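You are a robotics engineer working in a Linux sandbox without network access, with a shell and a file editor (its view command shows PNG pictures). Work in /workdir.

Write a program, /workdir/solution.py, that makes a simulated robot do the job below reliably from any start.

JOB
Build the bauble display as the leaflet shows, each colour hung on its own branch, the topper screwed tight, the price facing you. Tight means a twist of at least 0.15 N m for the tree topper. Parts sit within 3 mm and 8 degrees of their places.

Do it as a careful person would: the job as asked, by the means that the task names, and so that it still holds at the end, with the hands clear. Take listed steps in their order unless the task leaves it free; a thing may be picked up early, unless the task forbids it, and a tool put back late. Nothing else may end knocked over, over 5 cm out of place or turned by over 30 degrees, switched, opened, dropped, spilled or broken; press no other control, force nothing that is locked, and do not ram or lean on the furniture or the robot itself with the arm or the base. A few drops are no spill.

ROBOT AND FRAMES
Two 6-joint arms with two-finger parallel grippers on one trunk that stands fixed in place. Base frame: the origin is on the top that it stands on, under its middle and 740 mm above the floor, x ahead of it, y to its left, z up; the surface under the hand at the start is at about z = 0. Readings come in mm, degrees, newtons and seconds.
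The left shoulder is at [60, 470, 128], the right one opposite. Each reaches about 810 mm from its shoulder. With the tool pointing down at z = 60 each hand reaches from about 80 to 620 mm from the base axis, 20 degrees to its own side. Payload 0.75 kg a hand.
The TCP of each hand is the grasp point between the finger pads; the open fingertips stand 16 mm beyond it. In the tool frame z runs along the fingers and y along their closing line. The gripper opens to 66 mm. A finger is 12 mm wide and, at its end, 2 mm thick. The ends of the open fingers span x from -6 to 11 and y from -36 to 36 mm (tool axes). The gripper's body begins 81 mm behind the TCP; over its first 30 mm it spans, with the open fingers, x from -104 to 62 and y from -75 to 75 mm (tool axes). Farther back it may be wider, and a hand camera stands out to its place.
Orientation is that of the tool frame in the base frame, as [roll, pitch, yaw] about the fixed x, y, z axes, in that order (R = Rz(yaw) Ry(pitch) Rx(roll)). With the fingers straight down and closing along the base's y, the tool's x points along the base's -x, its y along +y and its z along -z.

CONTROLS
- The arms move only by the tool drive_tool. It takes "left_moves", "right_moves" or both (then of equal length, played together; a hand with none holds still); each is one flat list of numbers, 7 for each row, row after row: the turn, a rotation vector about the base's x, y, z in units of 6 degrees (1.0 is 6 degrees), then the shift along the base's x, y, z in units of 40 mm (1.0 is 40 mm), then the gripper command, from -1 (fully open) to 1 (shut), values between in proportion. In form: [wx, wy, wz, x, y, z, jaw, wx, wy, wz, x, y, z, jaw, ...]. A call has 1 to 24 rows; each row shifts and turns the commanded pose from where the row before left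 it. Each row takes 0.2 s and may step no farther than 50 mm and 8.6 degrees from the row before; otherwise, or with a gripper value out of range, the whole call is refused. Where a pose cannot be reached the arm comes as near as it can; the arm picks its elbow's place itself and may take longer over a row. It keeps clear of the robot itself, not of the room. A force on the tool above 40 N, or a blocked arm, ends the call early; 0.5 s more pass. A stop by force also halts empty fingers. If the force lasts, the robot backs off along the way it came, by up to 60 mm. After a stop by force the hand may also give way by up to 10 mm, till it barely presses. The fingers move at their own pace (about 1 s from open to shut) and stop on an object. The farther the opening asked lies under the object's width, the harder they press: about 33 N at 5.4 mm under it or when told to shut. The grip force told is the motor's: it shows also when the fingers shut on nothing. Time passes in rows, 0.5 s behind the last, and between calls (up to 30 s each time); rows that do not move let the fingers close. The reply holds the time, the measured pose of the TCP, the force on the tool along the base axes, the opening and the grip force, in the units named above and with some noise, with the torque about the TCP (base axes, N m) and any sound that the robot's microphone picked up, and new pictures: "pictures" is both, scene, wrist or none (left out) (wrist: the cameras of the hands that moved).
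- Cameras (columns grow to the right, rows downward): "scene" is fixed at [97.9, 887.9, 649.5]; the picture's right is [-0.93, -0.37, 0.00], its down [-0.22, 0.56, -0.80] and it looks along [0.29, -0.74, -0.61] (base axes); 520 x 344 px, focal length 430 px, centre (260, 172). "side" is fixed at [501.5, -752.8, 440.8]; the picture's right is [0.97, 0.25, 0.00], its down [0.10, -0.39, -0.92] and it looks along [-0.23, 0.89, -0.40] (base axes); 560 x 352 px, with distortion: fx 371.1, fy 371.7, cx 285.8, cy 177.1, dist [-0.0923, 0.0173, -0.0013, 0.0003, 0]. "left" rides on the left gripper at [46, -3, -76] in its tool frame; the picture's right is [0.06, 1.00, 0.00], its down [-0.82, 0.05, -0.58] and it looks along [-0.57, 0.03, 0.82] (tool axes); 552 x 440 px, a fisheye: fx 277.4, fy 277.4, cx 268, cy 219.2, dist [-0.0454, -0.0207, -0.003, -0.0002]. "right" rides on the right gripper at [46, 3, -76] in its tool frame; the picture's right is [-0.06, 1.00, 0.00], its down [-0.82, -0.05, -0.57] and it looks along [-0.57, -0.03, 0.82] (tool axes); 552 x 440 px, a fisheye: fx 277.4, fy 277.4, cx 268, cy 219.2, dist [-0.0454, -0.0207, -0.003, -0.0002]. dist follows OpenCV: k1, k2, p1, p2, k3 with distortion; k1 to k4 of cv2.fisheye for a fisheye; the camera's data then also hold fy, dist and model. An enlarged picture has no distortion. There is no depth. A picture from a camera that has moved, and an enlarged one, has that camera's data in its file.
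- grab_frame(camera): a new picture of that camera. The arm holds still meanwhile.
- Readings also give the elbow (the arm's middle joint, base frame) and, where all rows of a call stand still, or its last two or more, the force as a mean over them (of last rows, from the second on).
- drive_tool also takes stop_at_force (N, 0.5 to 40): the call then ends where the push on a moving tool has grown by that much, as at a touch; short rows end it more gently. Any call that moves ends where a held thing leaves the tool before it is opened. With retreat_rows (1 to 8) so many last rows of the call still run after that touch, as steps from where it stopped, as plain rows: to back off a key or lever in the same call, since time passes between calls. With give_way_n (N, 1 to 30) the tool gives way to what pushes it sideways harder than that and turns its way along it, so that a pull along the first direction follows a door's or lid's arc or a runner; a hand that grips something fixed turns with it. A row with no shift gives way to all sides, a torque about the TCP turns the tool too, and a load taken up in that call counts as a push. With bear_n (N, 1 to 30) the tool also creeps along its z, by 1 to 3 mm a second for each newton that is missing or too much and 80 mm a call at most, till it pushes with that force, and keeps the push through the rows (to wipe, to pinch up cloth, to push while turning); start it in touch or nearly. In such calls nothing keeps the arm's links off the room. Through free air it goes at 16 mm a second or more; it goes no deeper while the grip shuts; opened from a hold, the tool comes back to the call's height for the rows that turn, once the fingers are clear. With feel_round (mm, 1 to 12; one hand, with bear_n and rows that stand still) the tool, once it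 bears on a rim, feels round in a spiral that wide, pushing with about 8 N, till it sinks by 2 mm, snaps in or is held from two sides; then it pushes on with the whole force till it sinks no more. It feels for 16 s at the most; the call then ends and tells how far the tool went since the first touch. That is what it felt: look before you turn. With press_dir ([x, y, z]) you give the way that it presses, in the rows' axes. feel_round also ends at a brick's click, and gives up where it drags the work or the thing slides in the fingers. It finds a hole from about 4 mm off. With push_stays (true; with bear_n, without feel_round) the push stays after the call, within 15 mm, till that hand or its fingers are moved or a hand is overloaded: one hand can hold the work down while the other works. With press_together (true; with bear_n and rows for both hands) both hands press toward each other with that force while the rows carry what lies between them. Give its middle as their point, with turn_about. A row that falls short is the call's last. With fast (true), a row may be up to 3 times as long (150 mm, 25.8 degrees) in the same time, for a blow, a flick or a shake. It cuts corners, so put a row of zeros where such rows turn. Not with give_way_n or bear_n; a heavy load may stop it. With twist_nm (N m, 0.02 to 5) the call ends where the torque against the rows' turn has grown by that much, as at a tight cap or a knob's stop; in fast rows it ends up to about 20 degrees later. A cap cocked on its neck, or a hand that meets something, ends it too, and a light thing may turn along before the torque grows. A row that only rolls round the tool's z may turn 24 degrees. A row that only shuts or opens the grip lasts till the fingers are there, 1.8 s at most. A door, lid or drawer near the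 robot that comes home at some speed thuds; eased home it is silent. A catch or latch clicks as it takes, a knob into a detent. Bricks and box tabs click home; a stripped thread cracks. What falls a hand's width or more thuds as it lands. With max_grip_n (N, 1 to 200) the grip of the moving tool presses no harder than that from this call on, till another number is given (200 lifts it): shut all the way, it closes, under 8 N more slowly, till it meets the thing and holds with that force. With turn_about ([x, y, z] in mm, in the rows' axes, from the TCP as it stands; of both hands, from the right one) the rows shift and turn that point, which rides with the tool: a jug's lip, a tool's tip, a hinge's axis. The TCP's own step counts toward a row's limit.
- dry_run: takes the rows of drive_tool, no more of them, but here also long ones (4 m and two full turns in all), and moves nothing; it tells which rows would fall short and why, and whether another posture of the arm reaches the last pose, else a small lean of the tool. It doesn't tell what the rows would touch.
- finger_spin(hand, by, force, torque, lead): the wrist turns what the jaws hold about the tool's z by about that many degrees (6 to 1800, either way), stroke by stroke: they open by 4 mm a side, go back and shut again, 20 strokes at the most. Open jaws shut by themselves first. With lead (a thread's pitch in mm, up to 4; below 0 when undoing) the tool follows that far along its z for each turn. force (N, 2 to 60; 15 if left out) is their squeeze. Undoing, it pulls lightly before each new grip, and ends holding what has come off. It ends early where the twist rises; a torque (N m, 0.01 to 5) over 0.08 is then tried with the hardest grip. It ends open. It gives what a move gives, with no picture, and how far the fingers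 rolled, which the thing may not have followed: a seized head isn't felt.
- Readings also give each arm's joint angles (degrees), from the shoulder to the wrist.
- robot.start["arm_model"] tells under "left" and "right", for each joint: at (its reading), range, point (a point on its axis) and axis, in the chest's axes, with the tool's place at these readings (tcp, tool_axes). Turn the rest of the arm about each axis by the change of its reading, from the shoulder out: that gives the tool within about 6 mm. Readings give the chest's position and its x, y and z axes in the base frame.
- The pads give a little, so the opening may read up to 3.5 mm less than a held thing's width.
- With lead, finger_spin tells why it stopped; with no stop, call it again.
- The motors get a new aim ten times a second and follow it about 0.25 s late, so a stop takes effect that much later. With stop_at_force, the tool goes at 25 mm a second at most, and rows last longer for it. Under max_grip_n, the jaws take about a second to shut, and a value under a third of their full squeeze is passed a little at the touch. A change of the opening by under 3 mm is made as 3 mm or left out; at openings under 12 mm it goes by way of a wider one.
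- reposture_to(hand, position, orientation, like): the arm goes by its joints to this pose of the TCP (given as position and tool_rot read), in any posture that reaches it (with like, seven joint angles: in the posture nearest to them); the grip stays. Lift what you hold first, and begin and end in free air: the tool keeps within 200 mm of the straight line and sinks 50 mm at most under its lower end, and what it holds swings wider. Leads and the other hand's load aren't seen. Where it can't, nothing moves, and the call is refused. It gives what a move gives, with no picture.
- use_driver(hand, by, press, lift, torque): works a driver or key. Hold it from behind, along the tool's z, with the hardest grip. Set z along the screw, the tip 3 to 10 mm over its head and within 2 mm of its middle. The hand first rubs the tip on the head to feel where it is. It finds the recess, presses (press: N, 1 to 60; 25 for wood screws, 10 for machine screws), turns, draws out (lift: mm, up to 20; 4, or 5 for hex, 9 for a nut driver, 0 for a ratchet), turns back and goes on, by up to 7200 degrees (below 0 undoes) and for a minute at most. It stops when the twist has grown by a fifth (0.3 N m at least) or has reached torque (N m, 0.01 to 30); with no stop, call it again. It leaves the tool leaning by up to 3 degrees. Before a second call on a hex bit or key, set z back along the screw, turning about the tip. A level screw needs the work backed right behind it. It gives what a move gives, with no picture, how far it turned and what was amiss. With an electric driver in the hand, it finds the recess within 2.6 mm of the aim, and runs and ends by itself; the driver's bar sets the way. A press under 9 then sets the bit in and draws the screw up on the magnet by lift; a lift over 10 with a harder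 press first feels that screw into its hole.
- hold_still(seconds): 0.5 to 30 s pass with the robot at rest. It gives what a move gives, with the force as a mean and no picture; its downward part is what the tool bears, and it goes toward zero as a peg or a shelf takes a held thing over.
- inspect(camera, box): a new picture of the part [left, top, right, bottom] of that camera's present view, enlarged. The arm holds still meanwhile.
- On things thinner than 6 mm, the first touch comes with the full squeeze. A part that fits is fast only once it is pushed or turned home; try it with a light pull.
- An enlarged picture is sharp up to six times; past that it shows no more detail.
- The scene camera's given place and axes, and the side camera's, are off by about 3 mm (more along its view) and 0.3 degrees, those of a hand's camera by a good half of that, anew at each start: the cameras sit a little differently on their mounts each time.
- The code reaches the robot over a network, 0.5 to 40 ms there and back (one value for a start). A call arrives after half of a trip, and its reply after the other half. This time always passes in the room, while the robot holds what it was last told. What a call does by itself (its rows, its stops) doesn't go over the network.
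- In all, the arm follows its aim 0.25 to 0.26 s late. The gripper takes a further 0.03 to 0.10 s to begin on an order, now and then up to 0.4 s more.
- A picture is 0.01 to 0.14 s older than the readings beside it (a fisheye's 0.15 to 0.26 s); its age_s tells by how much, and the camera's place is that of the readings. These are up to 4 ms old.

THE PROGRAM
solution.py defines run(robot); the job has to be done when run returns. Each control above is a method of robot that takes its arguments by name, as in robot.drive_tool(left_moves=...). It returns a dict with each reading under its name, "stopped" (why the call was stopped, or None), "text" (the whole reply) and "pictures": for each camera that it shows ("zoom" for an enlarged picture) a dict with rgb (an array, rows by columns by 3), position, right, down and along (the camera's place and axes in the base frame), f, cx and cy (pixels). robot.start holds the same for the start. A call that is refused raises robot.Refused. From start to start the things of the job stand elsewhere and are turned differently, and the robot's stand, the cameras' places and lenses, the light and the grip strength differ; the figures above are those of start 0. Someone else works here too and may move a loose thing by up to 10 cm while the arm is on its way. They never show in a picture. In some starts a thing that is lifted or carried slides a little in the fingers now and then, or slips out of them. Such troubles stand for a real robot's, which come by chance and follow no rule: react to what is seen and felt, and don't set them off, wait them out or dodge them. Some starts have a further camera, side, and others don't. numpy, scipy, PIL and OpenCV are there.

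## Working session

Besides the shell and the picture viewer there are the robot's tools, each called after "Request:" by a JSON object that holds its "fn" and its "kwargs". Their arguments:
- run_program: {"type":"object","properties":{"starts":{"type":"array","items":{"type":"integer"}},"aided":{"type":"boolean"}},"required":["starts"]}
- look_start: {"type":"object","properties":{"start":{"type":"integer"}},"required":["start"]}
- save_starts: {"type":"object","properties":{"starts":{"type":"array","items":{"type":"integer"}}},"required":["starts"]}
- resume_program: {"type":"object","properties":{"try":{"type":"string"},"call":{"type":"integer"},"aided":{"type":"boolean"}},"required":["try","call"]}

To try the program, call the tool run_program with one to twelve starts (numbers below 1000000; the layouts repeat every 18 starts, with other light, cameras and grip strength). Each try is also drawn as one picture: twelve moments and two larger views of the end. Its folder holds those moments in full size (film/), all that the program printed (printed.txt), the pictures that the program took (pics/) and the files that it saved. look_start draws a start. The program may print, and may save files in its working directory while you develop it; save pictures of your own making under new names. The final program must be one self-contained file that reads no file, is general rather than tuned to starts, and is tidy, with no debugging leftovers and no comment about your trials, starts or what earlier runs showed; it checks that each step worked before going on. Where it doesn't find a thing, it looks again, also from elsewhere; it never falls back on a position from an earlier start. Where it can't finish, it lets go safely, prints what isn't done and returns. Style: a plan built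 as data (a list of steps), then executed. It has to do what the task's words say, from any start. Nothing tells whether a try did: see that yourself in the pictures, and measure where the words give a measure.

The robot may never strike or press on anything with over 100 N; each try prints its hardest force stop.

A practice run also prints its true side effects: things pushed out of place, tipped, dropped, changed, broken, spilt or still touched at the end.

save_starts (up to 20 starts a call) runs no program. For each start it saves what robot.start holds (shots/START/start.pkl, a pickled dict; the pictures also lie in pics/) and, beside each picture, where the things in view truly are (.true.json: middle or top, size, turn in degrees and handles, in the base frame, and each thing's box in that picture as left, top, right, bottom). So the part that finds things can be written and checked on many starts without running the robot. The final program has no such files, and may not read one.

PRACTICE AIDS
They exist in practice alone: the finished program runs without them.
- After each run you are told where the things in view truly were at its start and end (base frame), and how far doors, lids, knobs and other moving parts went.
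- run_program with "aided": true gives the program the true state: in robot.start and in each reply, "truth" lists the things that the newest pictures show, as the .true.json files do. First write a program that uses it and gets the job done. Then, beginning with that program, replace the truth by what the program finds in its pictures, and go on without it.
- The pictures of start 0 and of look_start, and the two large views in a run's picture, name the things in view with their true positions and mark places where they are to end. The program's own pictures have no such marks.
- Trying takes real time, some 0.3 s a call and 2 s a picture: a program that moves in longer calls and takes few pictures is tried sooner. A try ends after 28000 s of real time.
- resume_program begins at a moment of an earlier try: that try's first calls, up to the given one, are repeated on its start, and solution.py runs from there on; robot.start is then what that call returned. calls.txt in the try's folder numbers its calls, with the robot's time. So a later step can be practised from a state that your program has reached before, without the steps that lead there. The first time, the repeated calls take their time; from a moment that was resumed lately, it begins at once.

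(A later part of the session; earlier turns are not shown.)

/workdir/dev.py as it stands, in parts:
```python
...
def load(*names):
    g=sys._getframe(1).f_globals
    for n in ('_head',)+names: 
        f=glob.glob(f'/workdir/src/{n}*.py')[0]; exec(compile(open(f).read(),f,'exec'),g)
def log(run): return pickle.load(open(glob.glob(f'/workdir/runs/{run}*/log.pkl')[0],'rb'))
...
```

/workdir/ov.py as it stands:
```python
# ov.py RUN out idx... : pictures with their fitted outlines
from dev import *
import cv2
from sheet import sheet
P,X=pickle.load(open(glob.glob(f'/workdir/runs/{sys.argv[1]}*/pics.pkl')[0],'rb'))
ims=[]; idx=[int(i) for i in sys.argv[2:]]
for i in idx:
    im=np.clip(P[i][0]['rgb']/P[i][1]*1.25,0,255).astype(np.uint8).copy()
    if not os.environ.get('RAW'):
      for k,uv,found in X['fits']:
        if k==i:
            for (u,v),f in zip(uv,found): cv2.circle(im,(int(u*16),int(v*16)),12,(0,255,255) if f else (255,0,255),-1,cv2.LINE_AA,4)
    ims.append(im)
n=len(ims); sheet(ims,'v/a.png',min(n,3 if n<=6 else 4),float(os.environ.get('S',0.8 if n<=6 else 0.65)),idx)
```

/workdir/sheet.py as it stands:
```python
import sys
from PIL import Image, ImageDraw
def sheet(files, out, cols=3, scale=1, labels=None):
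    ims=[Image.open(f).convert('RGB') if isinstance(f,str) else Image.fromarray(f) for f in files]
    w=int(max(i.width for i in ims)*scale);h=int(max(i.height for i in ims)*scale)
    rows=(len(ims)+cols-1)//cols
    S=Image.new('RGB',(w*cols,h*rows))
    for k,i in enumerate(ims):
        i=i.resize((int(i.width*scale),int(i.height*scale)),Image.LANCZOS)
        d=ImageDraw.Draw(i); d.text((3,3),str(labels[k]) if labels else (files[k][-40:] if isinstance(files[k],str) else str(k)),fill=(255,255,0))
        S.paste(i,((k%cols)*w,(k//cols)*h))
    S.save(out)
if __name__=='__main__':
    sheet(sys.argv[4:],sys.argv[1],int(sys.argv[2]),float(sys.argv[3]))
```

Request:
{"fn": "resume_program", "kwargs": {"try": "029_start9", "call": 695}}

```text
start 9: the program ran to its end; ended at 1493 s after 377 calls; force stops 0; side effects: none; picture: runs/031_start9/film.png
truly, at the start (base frame, mm): marble base middle [356.0, 136.0, 141.0], turned -94.0 degrees; long sleeve middle [446.0, -6.0, 38.0], turned -89.0 degrees; longest branch middle [407.0, -261.0, 7.0], turned 5.0 degrees; hooked bauble middle [278.0, 467.0, 47.0], turned -94.0 degrees; hooked bauble middle [333.0, 403.0, 47.0], turned -94.0 degrees; hooked bauble middle [328.0, 343.0, 47.0], turned -94.0 degrees; hooked bauble middle [457.0, 453.0, 47.0], turned -94.0 degrees; short sleeve middle [194.0, 213.0, 18.0], turned -110.0 degrees; long branch middle [315.0, -177.0, 7.0], turned -10.0 degrees; hooked bauble middle [269.0, 348.0, 47.0], turned -94.0 degrees; hooked bauble middle [398.0, 458.0, 47.0], turned -94.0 degrees; short sleeve middle [192.0, 168.0, 18.0], turned -110.0 degrees; short branch middle [360.0, -91.0, 7.0], turned 1.0 degrees; hooked bauble middle [338.0, 463.0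, 47.0], turned -94.0 degrees; hooked bauble middle [388.0, 338.0, 47.0], turned -94.0 degrees; short sleeve middle [287.0, 267.0, 18.0], turned -86.0 degrees
truly, at the end (base frame, mm): marble base middle [359.0, 137.0, 141.0], turned -98.0 degrees; long sleeve middle [359.0, 137.0, 68.0], turned -172.0 degrees; longest branch middle [359.0, 137.0, 112.0], turned 82.0 degrees; hooked bauble middle [377.0, 257.0, 78.0], turned -8.0 degrees; hooked bauble middle [350.0, 74.0, 78.0], turned 2.0 degrees; hooked bauble middle [369.0, 202.0, 78.0], turned -23.0 degrees; hooked bauble middle [341.0, 16.0, 78.0], turned -9.0 degrees; short sleeve middle [359.0, 137.0, 237.0], turned 166.0 degrees; long branch middle [359.0, 137.0, 162.0], turned 170.0 degrees; hooked bauble middle [262.0, 154.0, 128.0], turned -99.0 degrees; hooked bauble middle [455.0, 120.0, 128.0], turned -100.0 degrees; short sleeve middle [359.0, 137.0, 187.0], turned 160.0 degrees; short branch middle [359.0, 137.0, 212.0], turned -101.0 degrees; hooked bauble middle [374.0, 210.0, 178.0], turned -11.0 degrees; hooked bauble middle [344.0, 64.0, 178.0], turned -12.0 degrees; short sleeve middle [359.0, 137.0, 137.0], turned -170.0 degrees
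```

```bash
cd /workdir; ls runs | tail -3; grep -E "rod|hook|dry|take" runs/031_start9/notes.txt; cat runs/031_start9/printed.txt; grep match runs/031_start9/notes.txt | awk '{print $3,$4,$7}' | awk '{split($3,a,"/"); k=$1" "$2; n[k]++; if(!(k in m)||a[1]<m[k])m[k]=a[1]; s[k]+=a[1]} END{for(k in n)print k,n[k],m[k],s[k]/n[k]}'
```

```text
029_start9
030_start9
031_start9
707 take red bauble [-0.5 -0.5 -0.5] 0.8
710 dry re 6 70
716 rod 91.4 [29.8 34.9]
719 rod 4.9 [25.3 38.6]
724 hook [1.1 0.5 0.0]
726 rod -0.9 [-0.1 48.8]
727 hook [0.3 1.7 -1.6]
729 rod -0.0 [1.3 47.1]
733 rod 0.6 [7.0 56.1]
747 take red bauble [-0.0 0.1 0.6] 0.8
750 dry re 2 100
756 rod -89.2 [16.5 38.4]
759 rod -0.8 [19.0 40.8]
763 hook [1.0 0.5 3.9]
765 rod -1.3 [-0.0 52.0]
766 hook [1.1 0.5 -1.0]
768 rod -1.4 [0.5 47.5]
769 hook [-0.6 -0.1 1.1]
771 rod 1.2 [-0.5 50.0]
772 hook [1.6 0.2 -2.0]
774 rod -1.9 [-0.3 46.0]
775 hook [-0.8 1.5 0.5]
777 rod 1.2 [1.4 50.0]
781 rod 1.5 [5.0 56.9]
796 take red bauble [-1.1 -0.6 -0.4] 0.8
799 dry re 6 90
804 rod 32.3 [18.3 39.0]
807 rod -0.8 [18.7 32.2]
812 hook [0.7 1.1 -1.8]
814 rod -0.6 [1.9 48.5]
818 rod -0.6 [6.4 55.7]
832 take red bauble [0.6 -0.8 -0.5] 0.8
835 dry re 5 90
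843 rod -34.5 [16.4 36.0]
846 rod 1.0 [16.0 42.5]
850 hook [0.2 -0.4 0.6]
852 rod -0.6 [-1.5 48.5]
856 rod -0.2 [7.6 56.2]
872 take gold bauble [0.3 0.3 0.0] 0.8
875 dry go 6 90
879 rod 32.0 [23.4 40.1]
882 rod -1.3 [16.0 37.0]
886 hook [0.1 0.2 2.5]
888 rod -0.2 [1.9 50.0]
892 rod 0.1 [2.8 54.7]
904 take gold bauble [-0.2 0.1 -0.1] 0.8
907 dry go 6 90
911 rod -33.7 [19.8 35.1]
914 rod 2.3 [16.7 37.4]
919 hook [0.8 0.7 0.4]
921 rod -0.7 [-0.0 49.0]
922 hook [0.6 0.2 0.5]
924 rod -0.3 [0.1 48.7]
928 rod -0.2 [-0.7 53.3]
941 take blue bauble [-0.9 -0.2 0.8] 0.8
944 dry bl 6 -90
950 rod 32.3 [14.6 40.3]
953 rod -0.5 [17.6 39.8]
957 hook [-0.2 -0.3 -0.3]
959 rod 0.4 [0.1 47.9]
963 rod 0.4 [1.2 54.3]
979 take blue bauble [0.1 0.3 0.2] 0.8
982 dry bl 5 -90
987 rod -32.9 [19.5 39.8]
990 rod 0.5 [16.3 40.9]
995 hook [-0.8 -0.3 -0.5]
997 rod 1.0 [0.6 49.0]
998 hook [0.9 -0.2 0.6]
1000 rod -0.5 [-0.0 48.2]
1004 rod -0.3 [0.4 54.0]
1017 take pink bauble [-0.1 -0.4 0.3] 0.8
1020 dry pi 6 90
1023 rod 29.0 [16.9 41.0]
1026 rod -1.2 [15.7 35.5]
1030 hook [1.1 -0.8 -0.7]
1032 rod -1.5 [-0.1 47.7]
1033 hook [-0.2 -0.0 -0.4]
1035 rod -0.2 [0.4 47.5]
1039 rod -0.2 [1.5 55.7]
1051 take pink bauble [-1.2 -0.5 0.3] 0.8
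1054 dry pi 6 90
1058 rod -32.5 [17.8 35.7]
1061 rod 0.5 [13.6 37.2]
1065 hook [0.3 0.8 -1.2]
1067 rod -0.2 [-0.1 47.6]
1071 rod -0.5 [-0.3 55.1]
shortest branch 9 0.86 0.913333
blue bauble 15 0.37 0.434
pink bauble 15 0.40 0.476
long branch 9 0.73 0.882222
gold bauble 15 0.70 0.803333
longest branch 21 0.77 0.937143
short branch 9 0.77 0.895556
red bauble 33 0.53 0.616364
```

```bash
cd /workdir && grep -E "^(71[0-9]|9[3-6][0-9]|101[0-9]|102[0-9]|103[0-9]) match" runs/031_start9/notes.txt | head -50
```

```text
710 match red bauble pic4 sup 0.60/206 [-1.2 -0.5 -0.5 -0.1 0.8 -0.1]
716 match red bauble pic5 sup 0.71/73 [-1.6 0.6 0.9 0.4 1.1 -0.0]
716 match longest branch pic5 sup 0.77/147 [2.7 2.2 0.6 -0.0 0.1 4.6]
719 match red bauble pic6 sup 0.65/136 [3.3 -1.5 -2.0 -0.8 -2.2 -0.1]
719 match longest branch pic6 sup 0.96/255 [-3.0 -1.6 0.5 0.1 -0.4 -0.2]
933 match blue bauble pic50 sup 0.43/258 [-1.2 -0.7 -0.9 -0.1 0.5 1.2]
936 match blue bauble pic51 sup 0.44/240 [-0.3 0.2 -0.4 -0.0 -0.3 -2.8]
944 match blue bauble pic52 sup 0.39/197 [-1.1 -2.1 -0.3 -0.0 0.5 -0.1]
950 match blue bauble pic53 sup 0.39/127 [0.9 -0.3 0.0 -0.2 -0.5 -0.0]
950 match short branch pic53 sup 0.88/137 [0.7 0.3 0.3 0.0 0.0 0.5]
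953 match blue bauble pic54 sup 0.50/142 [1.7 -0.3 -2.5 -0.2 -1.0 0.0]
953 match short branch pic54 sup 0.91/181 [-0.3 -0.3 0.4 0.0 -0.0 -0.1]
959 match blue bauble pic55 sup 0.40/199 [0.6 -0.1 -0.3 0.0 -0.4 -0.1]
959 match short branch pic55 sup 0.93/99 [0.2 0.1 -0.8 -0.0 0.1 0.2]
963 match blue bauble pic56 sup 0.50/224 [0.3 -0.9 0.5 -0.1 0.5 -1.2]
963 match short branch pic56 sup 0.94/175 [-0.3 -0.2 0.3 -0.0 0.0 -0.1]
1012 match pink bauble pic66 sup 0.58/253 [-0.2 1.7 1.5 0.2 -0.1 -0.6]
1020 match pink bauble pic67 sup 0.48/202 [0.1 -0.0 0.0 0.3 -0.2 -0.1]
1023 match pink bauble pic68 sup 0.44/131 [-0.6 -3.6 -2.9 -2.1 0.3 -0.0]
1023 match shortest branch pic68 sup 0.86/169 [-0.1 -0.9 1.9 0.0 0.0 -0.6]
1026 match pink bauble pic69 sup 0.41/138 [0.4 0.7 0.1 1.5 -0.7 -0.0]
1026 match shortest branch pic69 sup 0.91/266 [-0.2 -0.0 -0.1 0.0 0.1 -0.0]
1032 match pink bauble pic70 sup 0.40/196 [-0.0 -0.0 -0.2 0.5 -0.1 -0.0]
1032 match shortest branch pic70 sup 0.92/159 [0.3 0.2 0.1 0.1 -0.0 0.0]
1035 match pink bauble pic71 sup 0.40/198 [-0.0 -0.0 -0.0 0.4 -0.1 -0.0]
1035 match shortest branch pic71 sup 0.91/163 [0.3 0.1 0.0 0.1 0.0 -0.0]
1039 match pink bauble pic72 sup 0.49/210 [-0.1 -1.2 -1.1 0.1 -0.7 -1.4]
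1039 match shortest branch pic72 sup 0.92/248 [-0.2 0.1 0.2 0.0 -0.1 -0.0]
```

```bash
cd /workdir && S=0.9 python ov.py 031 50 55 56 66 70 72
```

```text
(no output)
```

View /workdir/v/a.png

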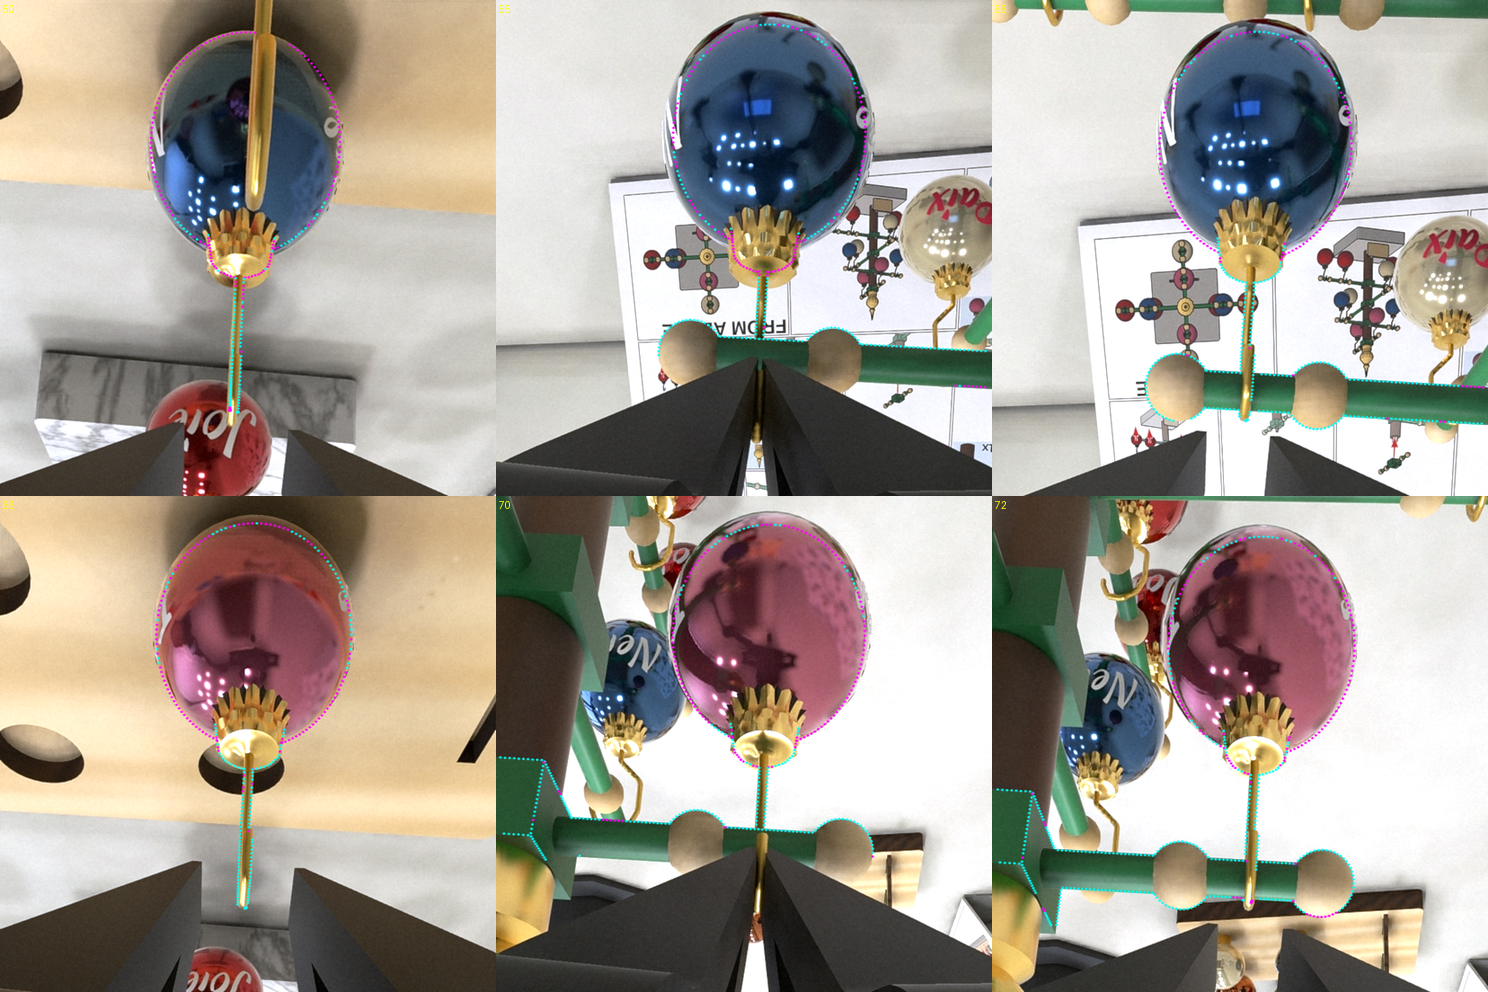

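```bash
cd /workdir
python - <<'E'
from dev import *
import collections
W=collections.Counter(); S=collections.Counter()
for f in sorted(glob.glob('runs/*/log.pkl')):
    try: L=pickle.load(open(f,'rb'))
    except Exception as e: continue
    for n,k,r in L:
        if not isinstance(r,dict): continue
        for s in ('left','right'):
            w=r.get(s+'_grip_width')
            if w is not None and w<3: W[(f.split('/')[1],s,w)]+=1
        if r.get('stopped'): S[str(r['stopped'])[:150]]+=1
print(sorted(W.items())); print(S)
E
cat dry.py; cat mock.py
```

```text
[(('005_start0', 'left', 0.0), 1), (('007_start13', 'left', 0.0), 9), (('017_start0', 'left', 2.7), 14), (('019_start0', 'left', 2.7), 11), (('019_start16', 'left', 2.9), 47), (('019_start2', 'left', 2.9), 10), (('020_start16', 'left', 2.9), 13), (('021_start16', 'left', 2.9), 60), (('022_start0', 'left', 2.7), 22), (('022_start2', 'left', 2.9), 20), (('022_start9', 'left', 2.7), 12), (('023_start0', 'left', 2.7), 23), (('023_start9', 'left', 2.7), 22), (('030_start9', 'left', 0.8), 18), (('030_start9', 'left', 1.1), 18), (('031_start9', 'left', 0.8), 171)]
Counter({'stopped in row 2 (left hand): it sank and bears again, or is held from two sides; the commanded pose is now the measured one': 3, "stopped in row 10 (left hand): the force on the tool changed by as much as was asked; the commanded pose now lies on the row's line, as far along as t": 1, 'stopped in row 4 (left hand): the torque grew by the amount asked; the commanded pose is now the measured one': 1, 'stopped in row 8 (left hand): the torque grew by the amount asked; the commanded pose is now the measured one': 1})
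# dry.py [layouts]: kinematic run of solution.py with perfect perception
import time,json,sys,pickle,traceback,os
from mock import Mock
LAY=pickle.load(open('layouts.pkl','rb'))
def go(k):
    G={}; exec(compile(open('solution.py').read(),'solution.py','exec'),G); np=G['np']; G['save']=lambda *x:0
    class F: support=[1,1]; counts=[99,99]; information=np.eye(6); x=0
    base,places=LAY[k]; m=Mock(k,G); C=G['Cell']; A=G['Arm']; out=[]; cells=[]
    C.base_in=lambda s,p:base; G['fit_body']=lambda p,sh,pl,*a,**o:(pl,F); A.calibrate_mount=lambda s:F; A.zoom=lambda s,*a,**k:type('P',(),dict(cover=[],camera=s.tool@s.mount,f=500))()
    C.cover=lambda *a,**k:[]; C.calibrate=lambda *a:0
    if not os.environ.get('FULL'): C.survey=lambda *a:[]
    def rec(pics,things,**k):
        for t,p in zip(things,places):
            if t.place is None and t.in_hand is None: t.place,t.score=p,1
    G['recognise']=rec; G['note']=lambda *a:out.append(a) if a[0]=='dry' else 0; G['mark']=lambda *a:0
    cl=A.close
    def close(s,*f):
        cl(s,*f); tip=G['carry'](s.tool,G['PAD']); ts=[t for t in s.cell.things if t.place is not None]
        t=s.held or min(ts,key=lambda t:t.body.gap(t.place,np.r_[tip,0][None])); m.span[s.side]=max(0,s.grip.span-1); s.drive([],1)
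    A.close=close
    G['print']=lambda *a,**k:out.append(a); G['traceback']=type('T',(),dict(format_exc=lambda:traceback.format_exc()[-int(os.environ.get('TB',70)):],print_exc=staticmethod(lambda file=None:out.append((traceback.format_exc()[-int(os.environ.get('TB',70)):],))))); t=time.time()
    try: G['run'](m)
    except Exception: out.append((traceback.format_exc()[-600:],))
    return f"{k} calls {m.calls} rows {m.rows} {time.time()-t:.0f}s "+' | '.join(' '.join(str(x) for x in a if str(x)!='dry') for a in out if not str(a[0]).startswith('lon('))
if __name__=='__main__':
    from multiprocessing import Pool
    for r in Pool(2).imap(go,list(map(int,sys.argv[1:])) or range(18)): print(r,flush=True)
import pickle,numpy as np
class Mock:
    """kinematics only; pictures repeat the start's"""
    class Refused(Exception): pass
    def __init__(s,k,G):
        s.start=pickle.load(open(f'/workdir/shots/{k}/start.pkl','rb')); s.G=G; s.r=dict(s.start); s.aim={}; s.q={}; s.rows=0; s.calls=0; s.span=dict(left=0,right=0); s.mount={}
        for a in ('left','right'):
            q=G['read_joints'](a,s.start); s.q[a]=q; s.aim[a]=G['forward'](a,q-G['Trail'](a).terms(q)[0]); s.mount[a]=G['inverse'](G['forward'](a,q))@G['camera_pose'](s.start['pictures'][a])
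    def drive_tool(s,**k):
        G=s.G; r=dict(s.r); s.calls+=1
        for a in ('left','right'):
            if a+'_moves' not in k: continue
            M=np.array(k[a+'_moves']).reshape(-1,7); assert 1<=len(M)<=24; s.rows+=len(M)
            if 'bear_n' in k: M[0,5]-=11.5/40
            for m in M:
                assert np.linalg.norm(m[:3])*6<=8.6 and np.linalg.norm(m[3:6])*40<=50 and abs(m[6])<=1,m
                s.aim[a]=G['nudged'](s.aim[a],np.r_[m[3:6]*40,m[:3]*6]); c=G['joints_for'](a,s.aim[a],s.q[a]); assert c is not None,'out of reach'
                t=G['Trail'](a); t.push=np.ones(6); sg,F=t.terms(c); c=c+sg; s.q[a]=np.clip(s.q[a],c-F[:,1],c+F[:,1])
            q=s.q[a]; T,P,_=G['chain'](a,q); sg=-1 if a=='left' else 1
            r[a+'_position']=T[:3,3]; r[a+'_tool_rot']=G['Rotation'].from_matrix(T[:3,:3]).as_euler('xyz',degrees=True); r[a+'_elbow']=P[2]
            r[a+'_joint angles']=[q[0]*sg,q[1],0,q[2],q[3]*sg,q[4],q[5]*sg]; r[a+'_grip_width']=max((1-M[-1,6])*33,s.span[a] if M[-1,6]>.99 else 0)
        r['text']=''; r['stopped']=None; s.r=r; return r
    def pic(s,c):
        d=dict(s.start['pictures'][c])
        if c in s.q:
            C=s.G['forward'](c,s.q[c])@s.mount[c]; d.update(position=C[:3,3],right=C[:3,0],down=C[:3,1],along=C[:3,2])
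        return d
    def grab_frame(s,camera): return {'pictures':{camera:s.pic(camera)}}
    def inspect(s,camera,box): return {'pictures':{'zoom':s.pic(camera)}}
```

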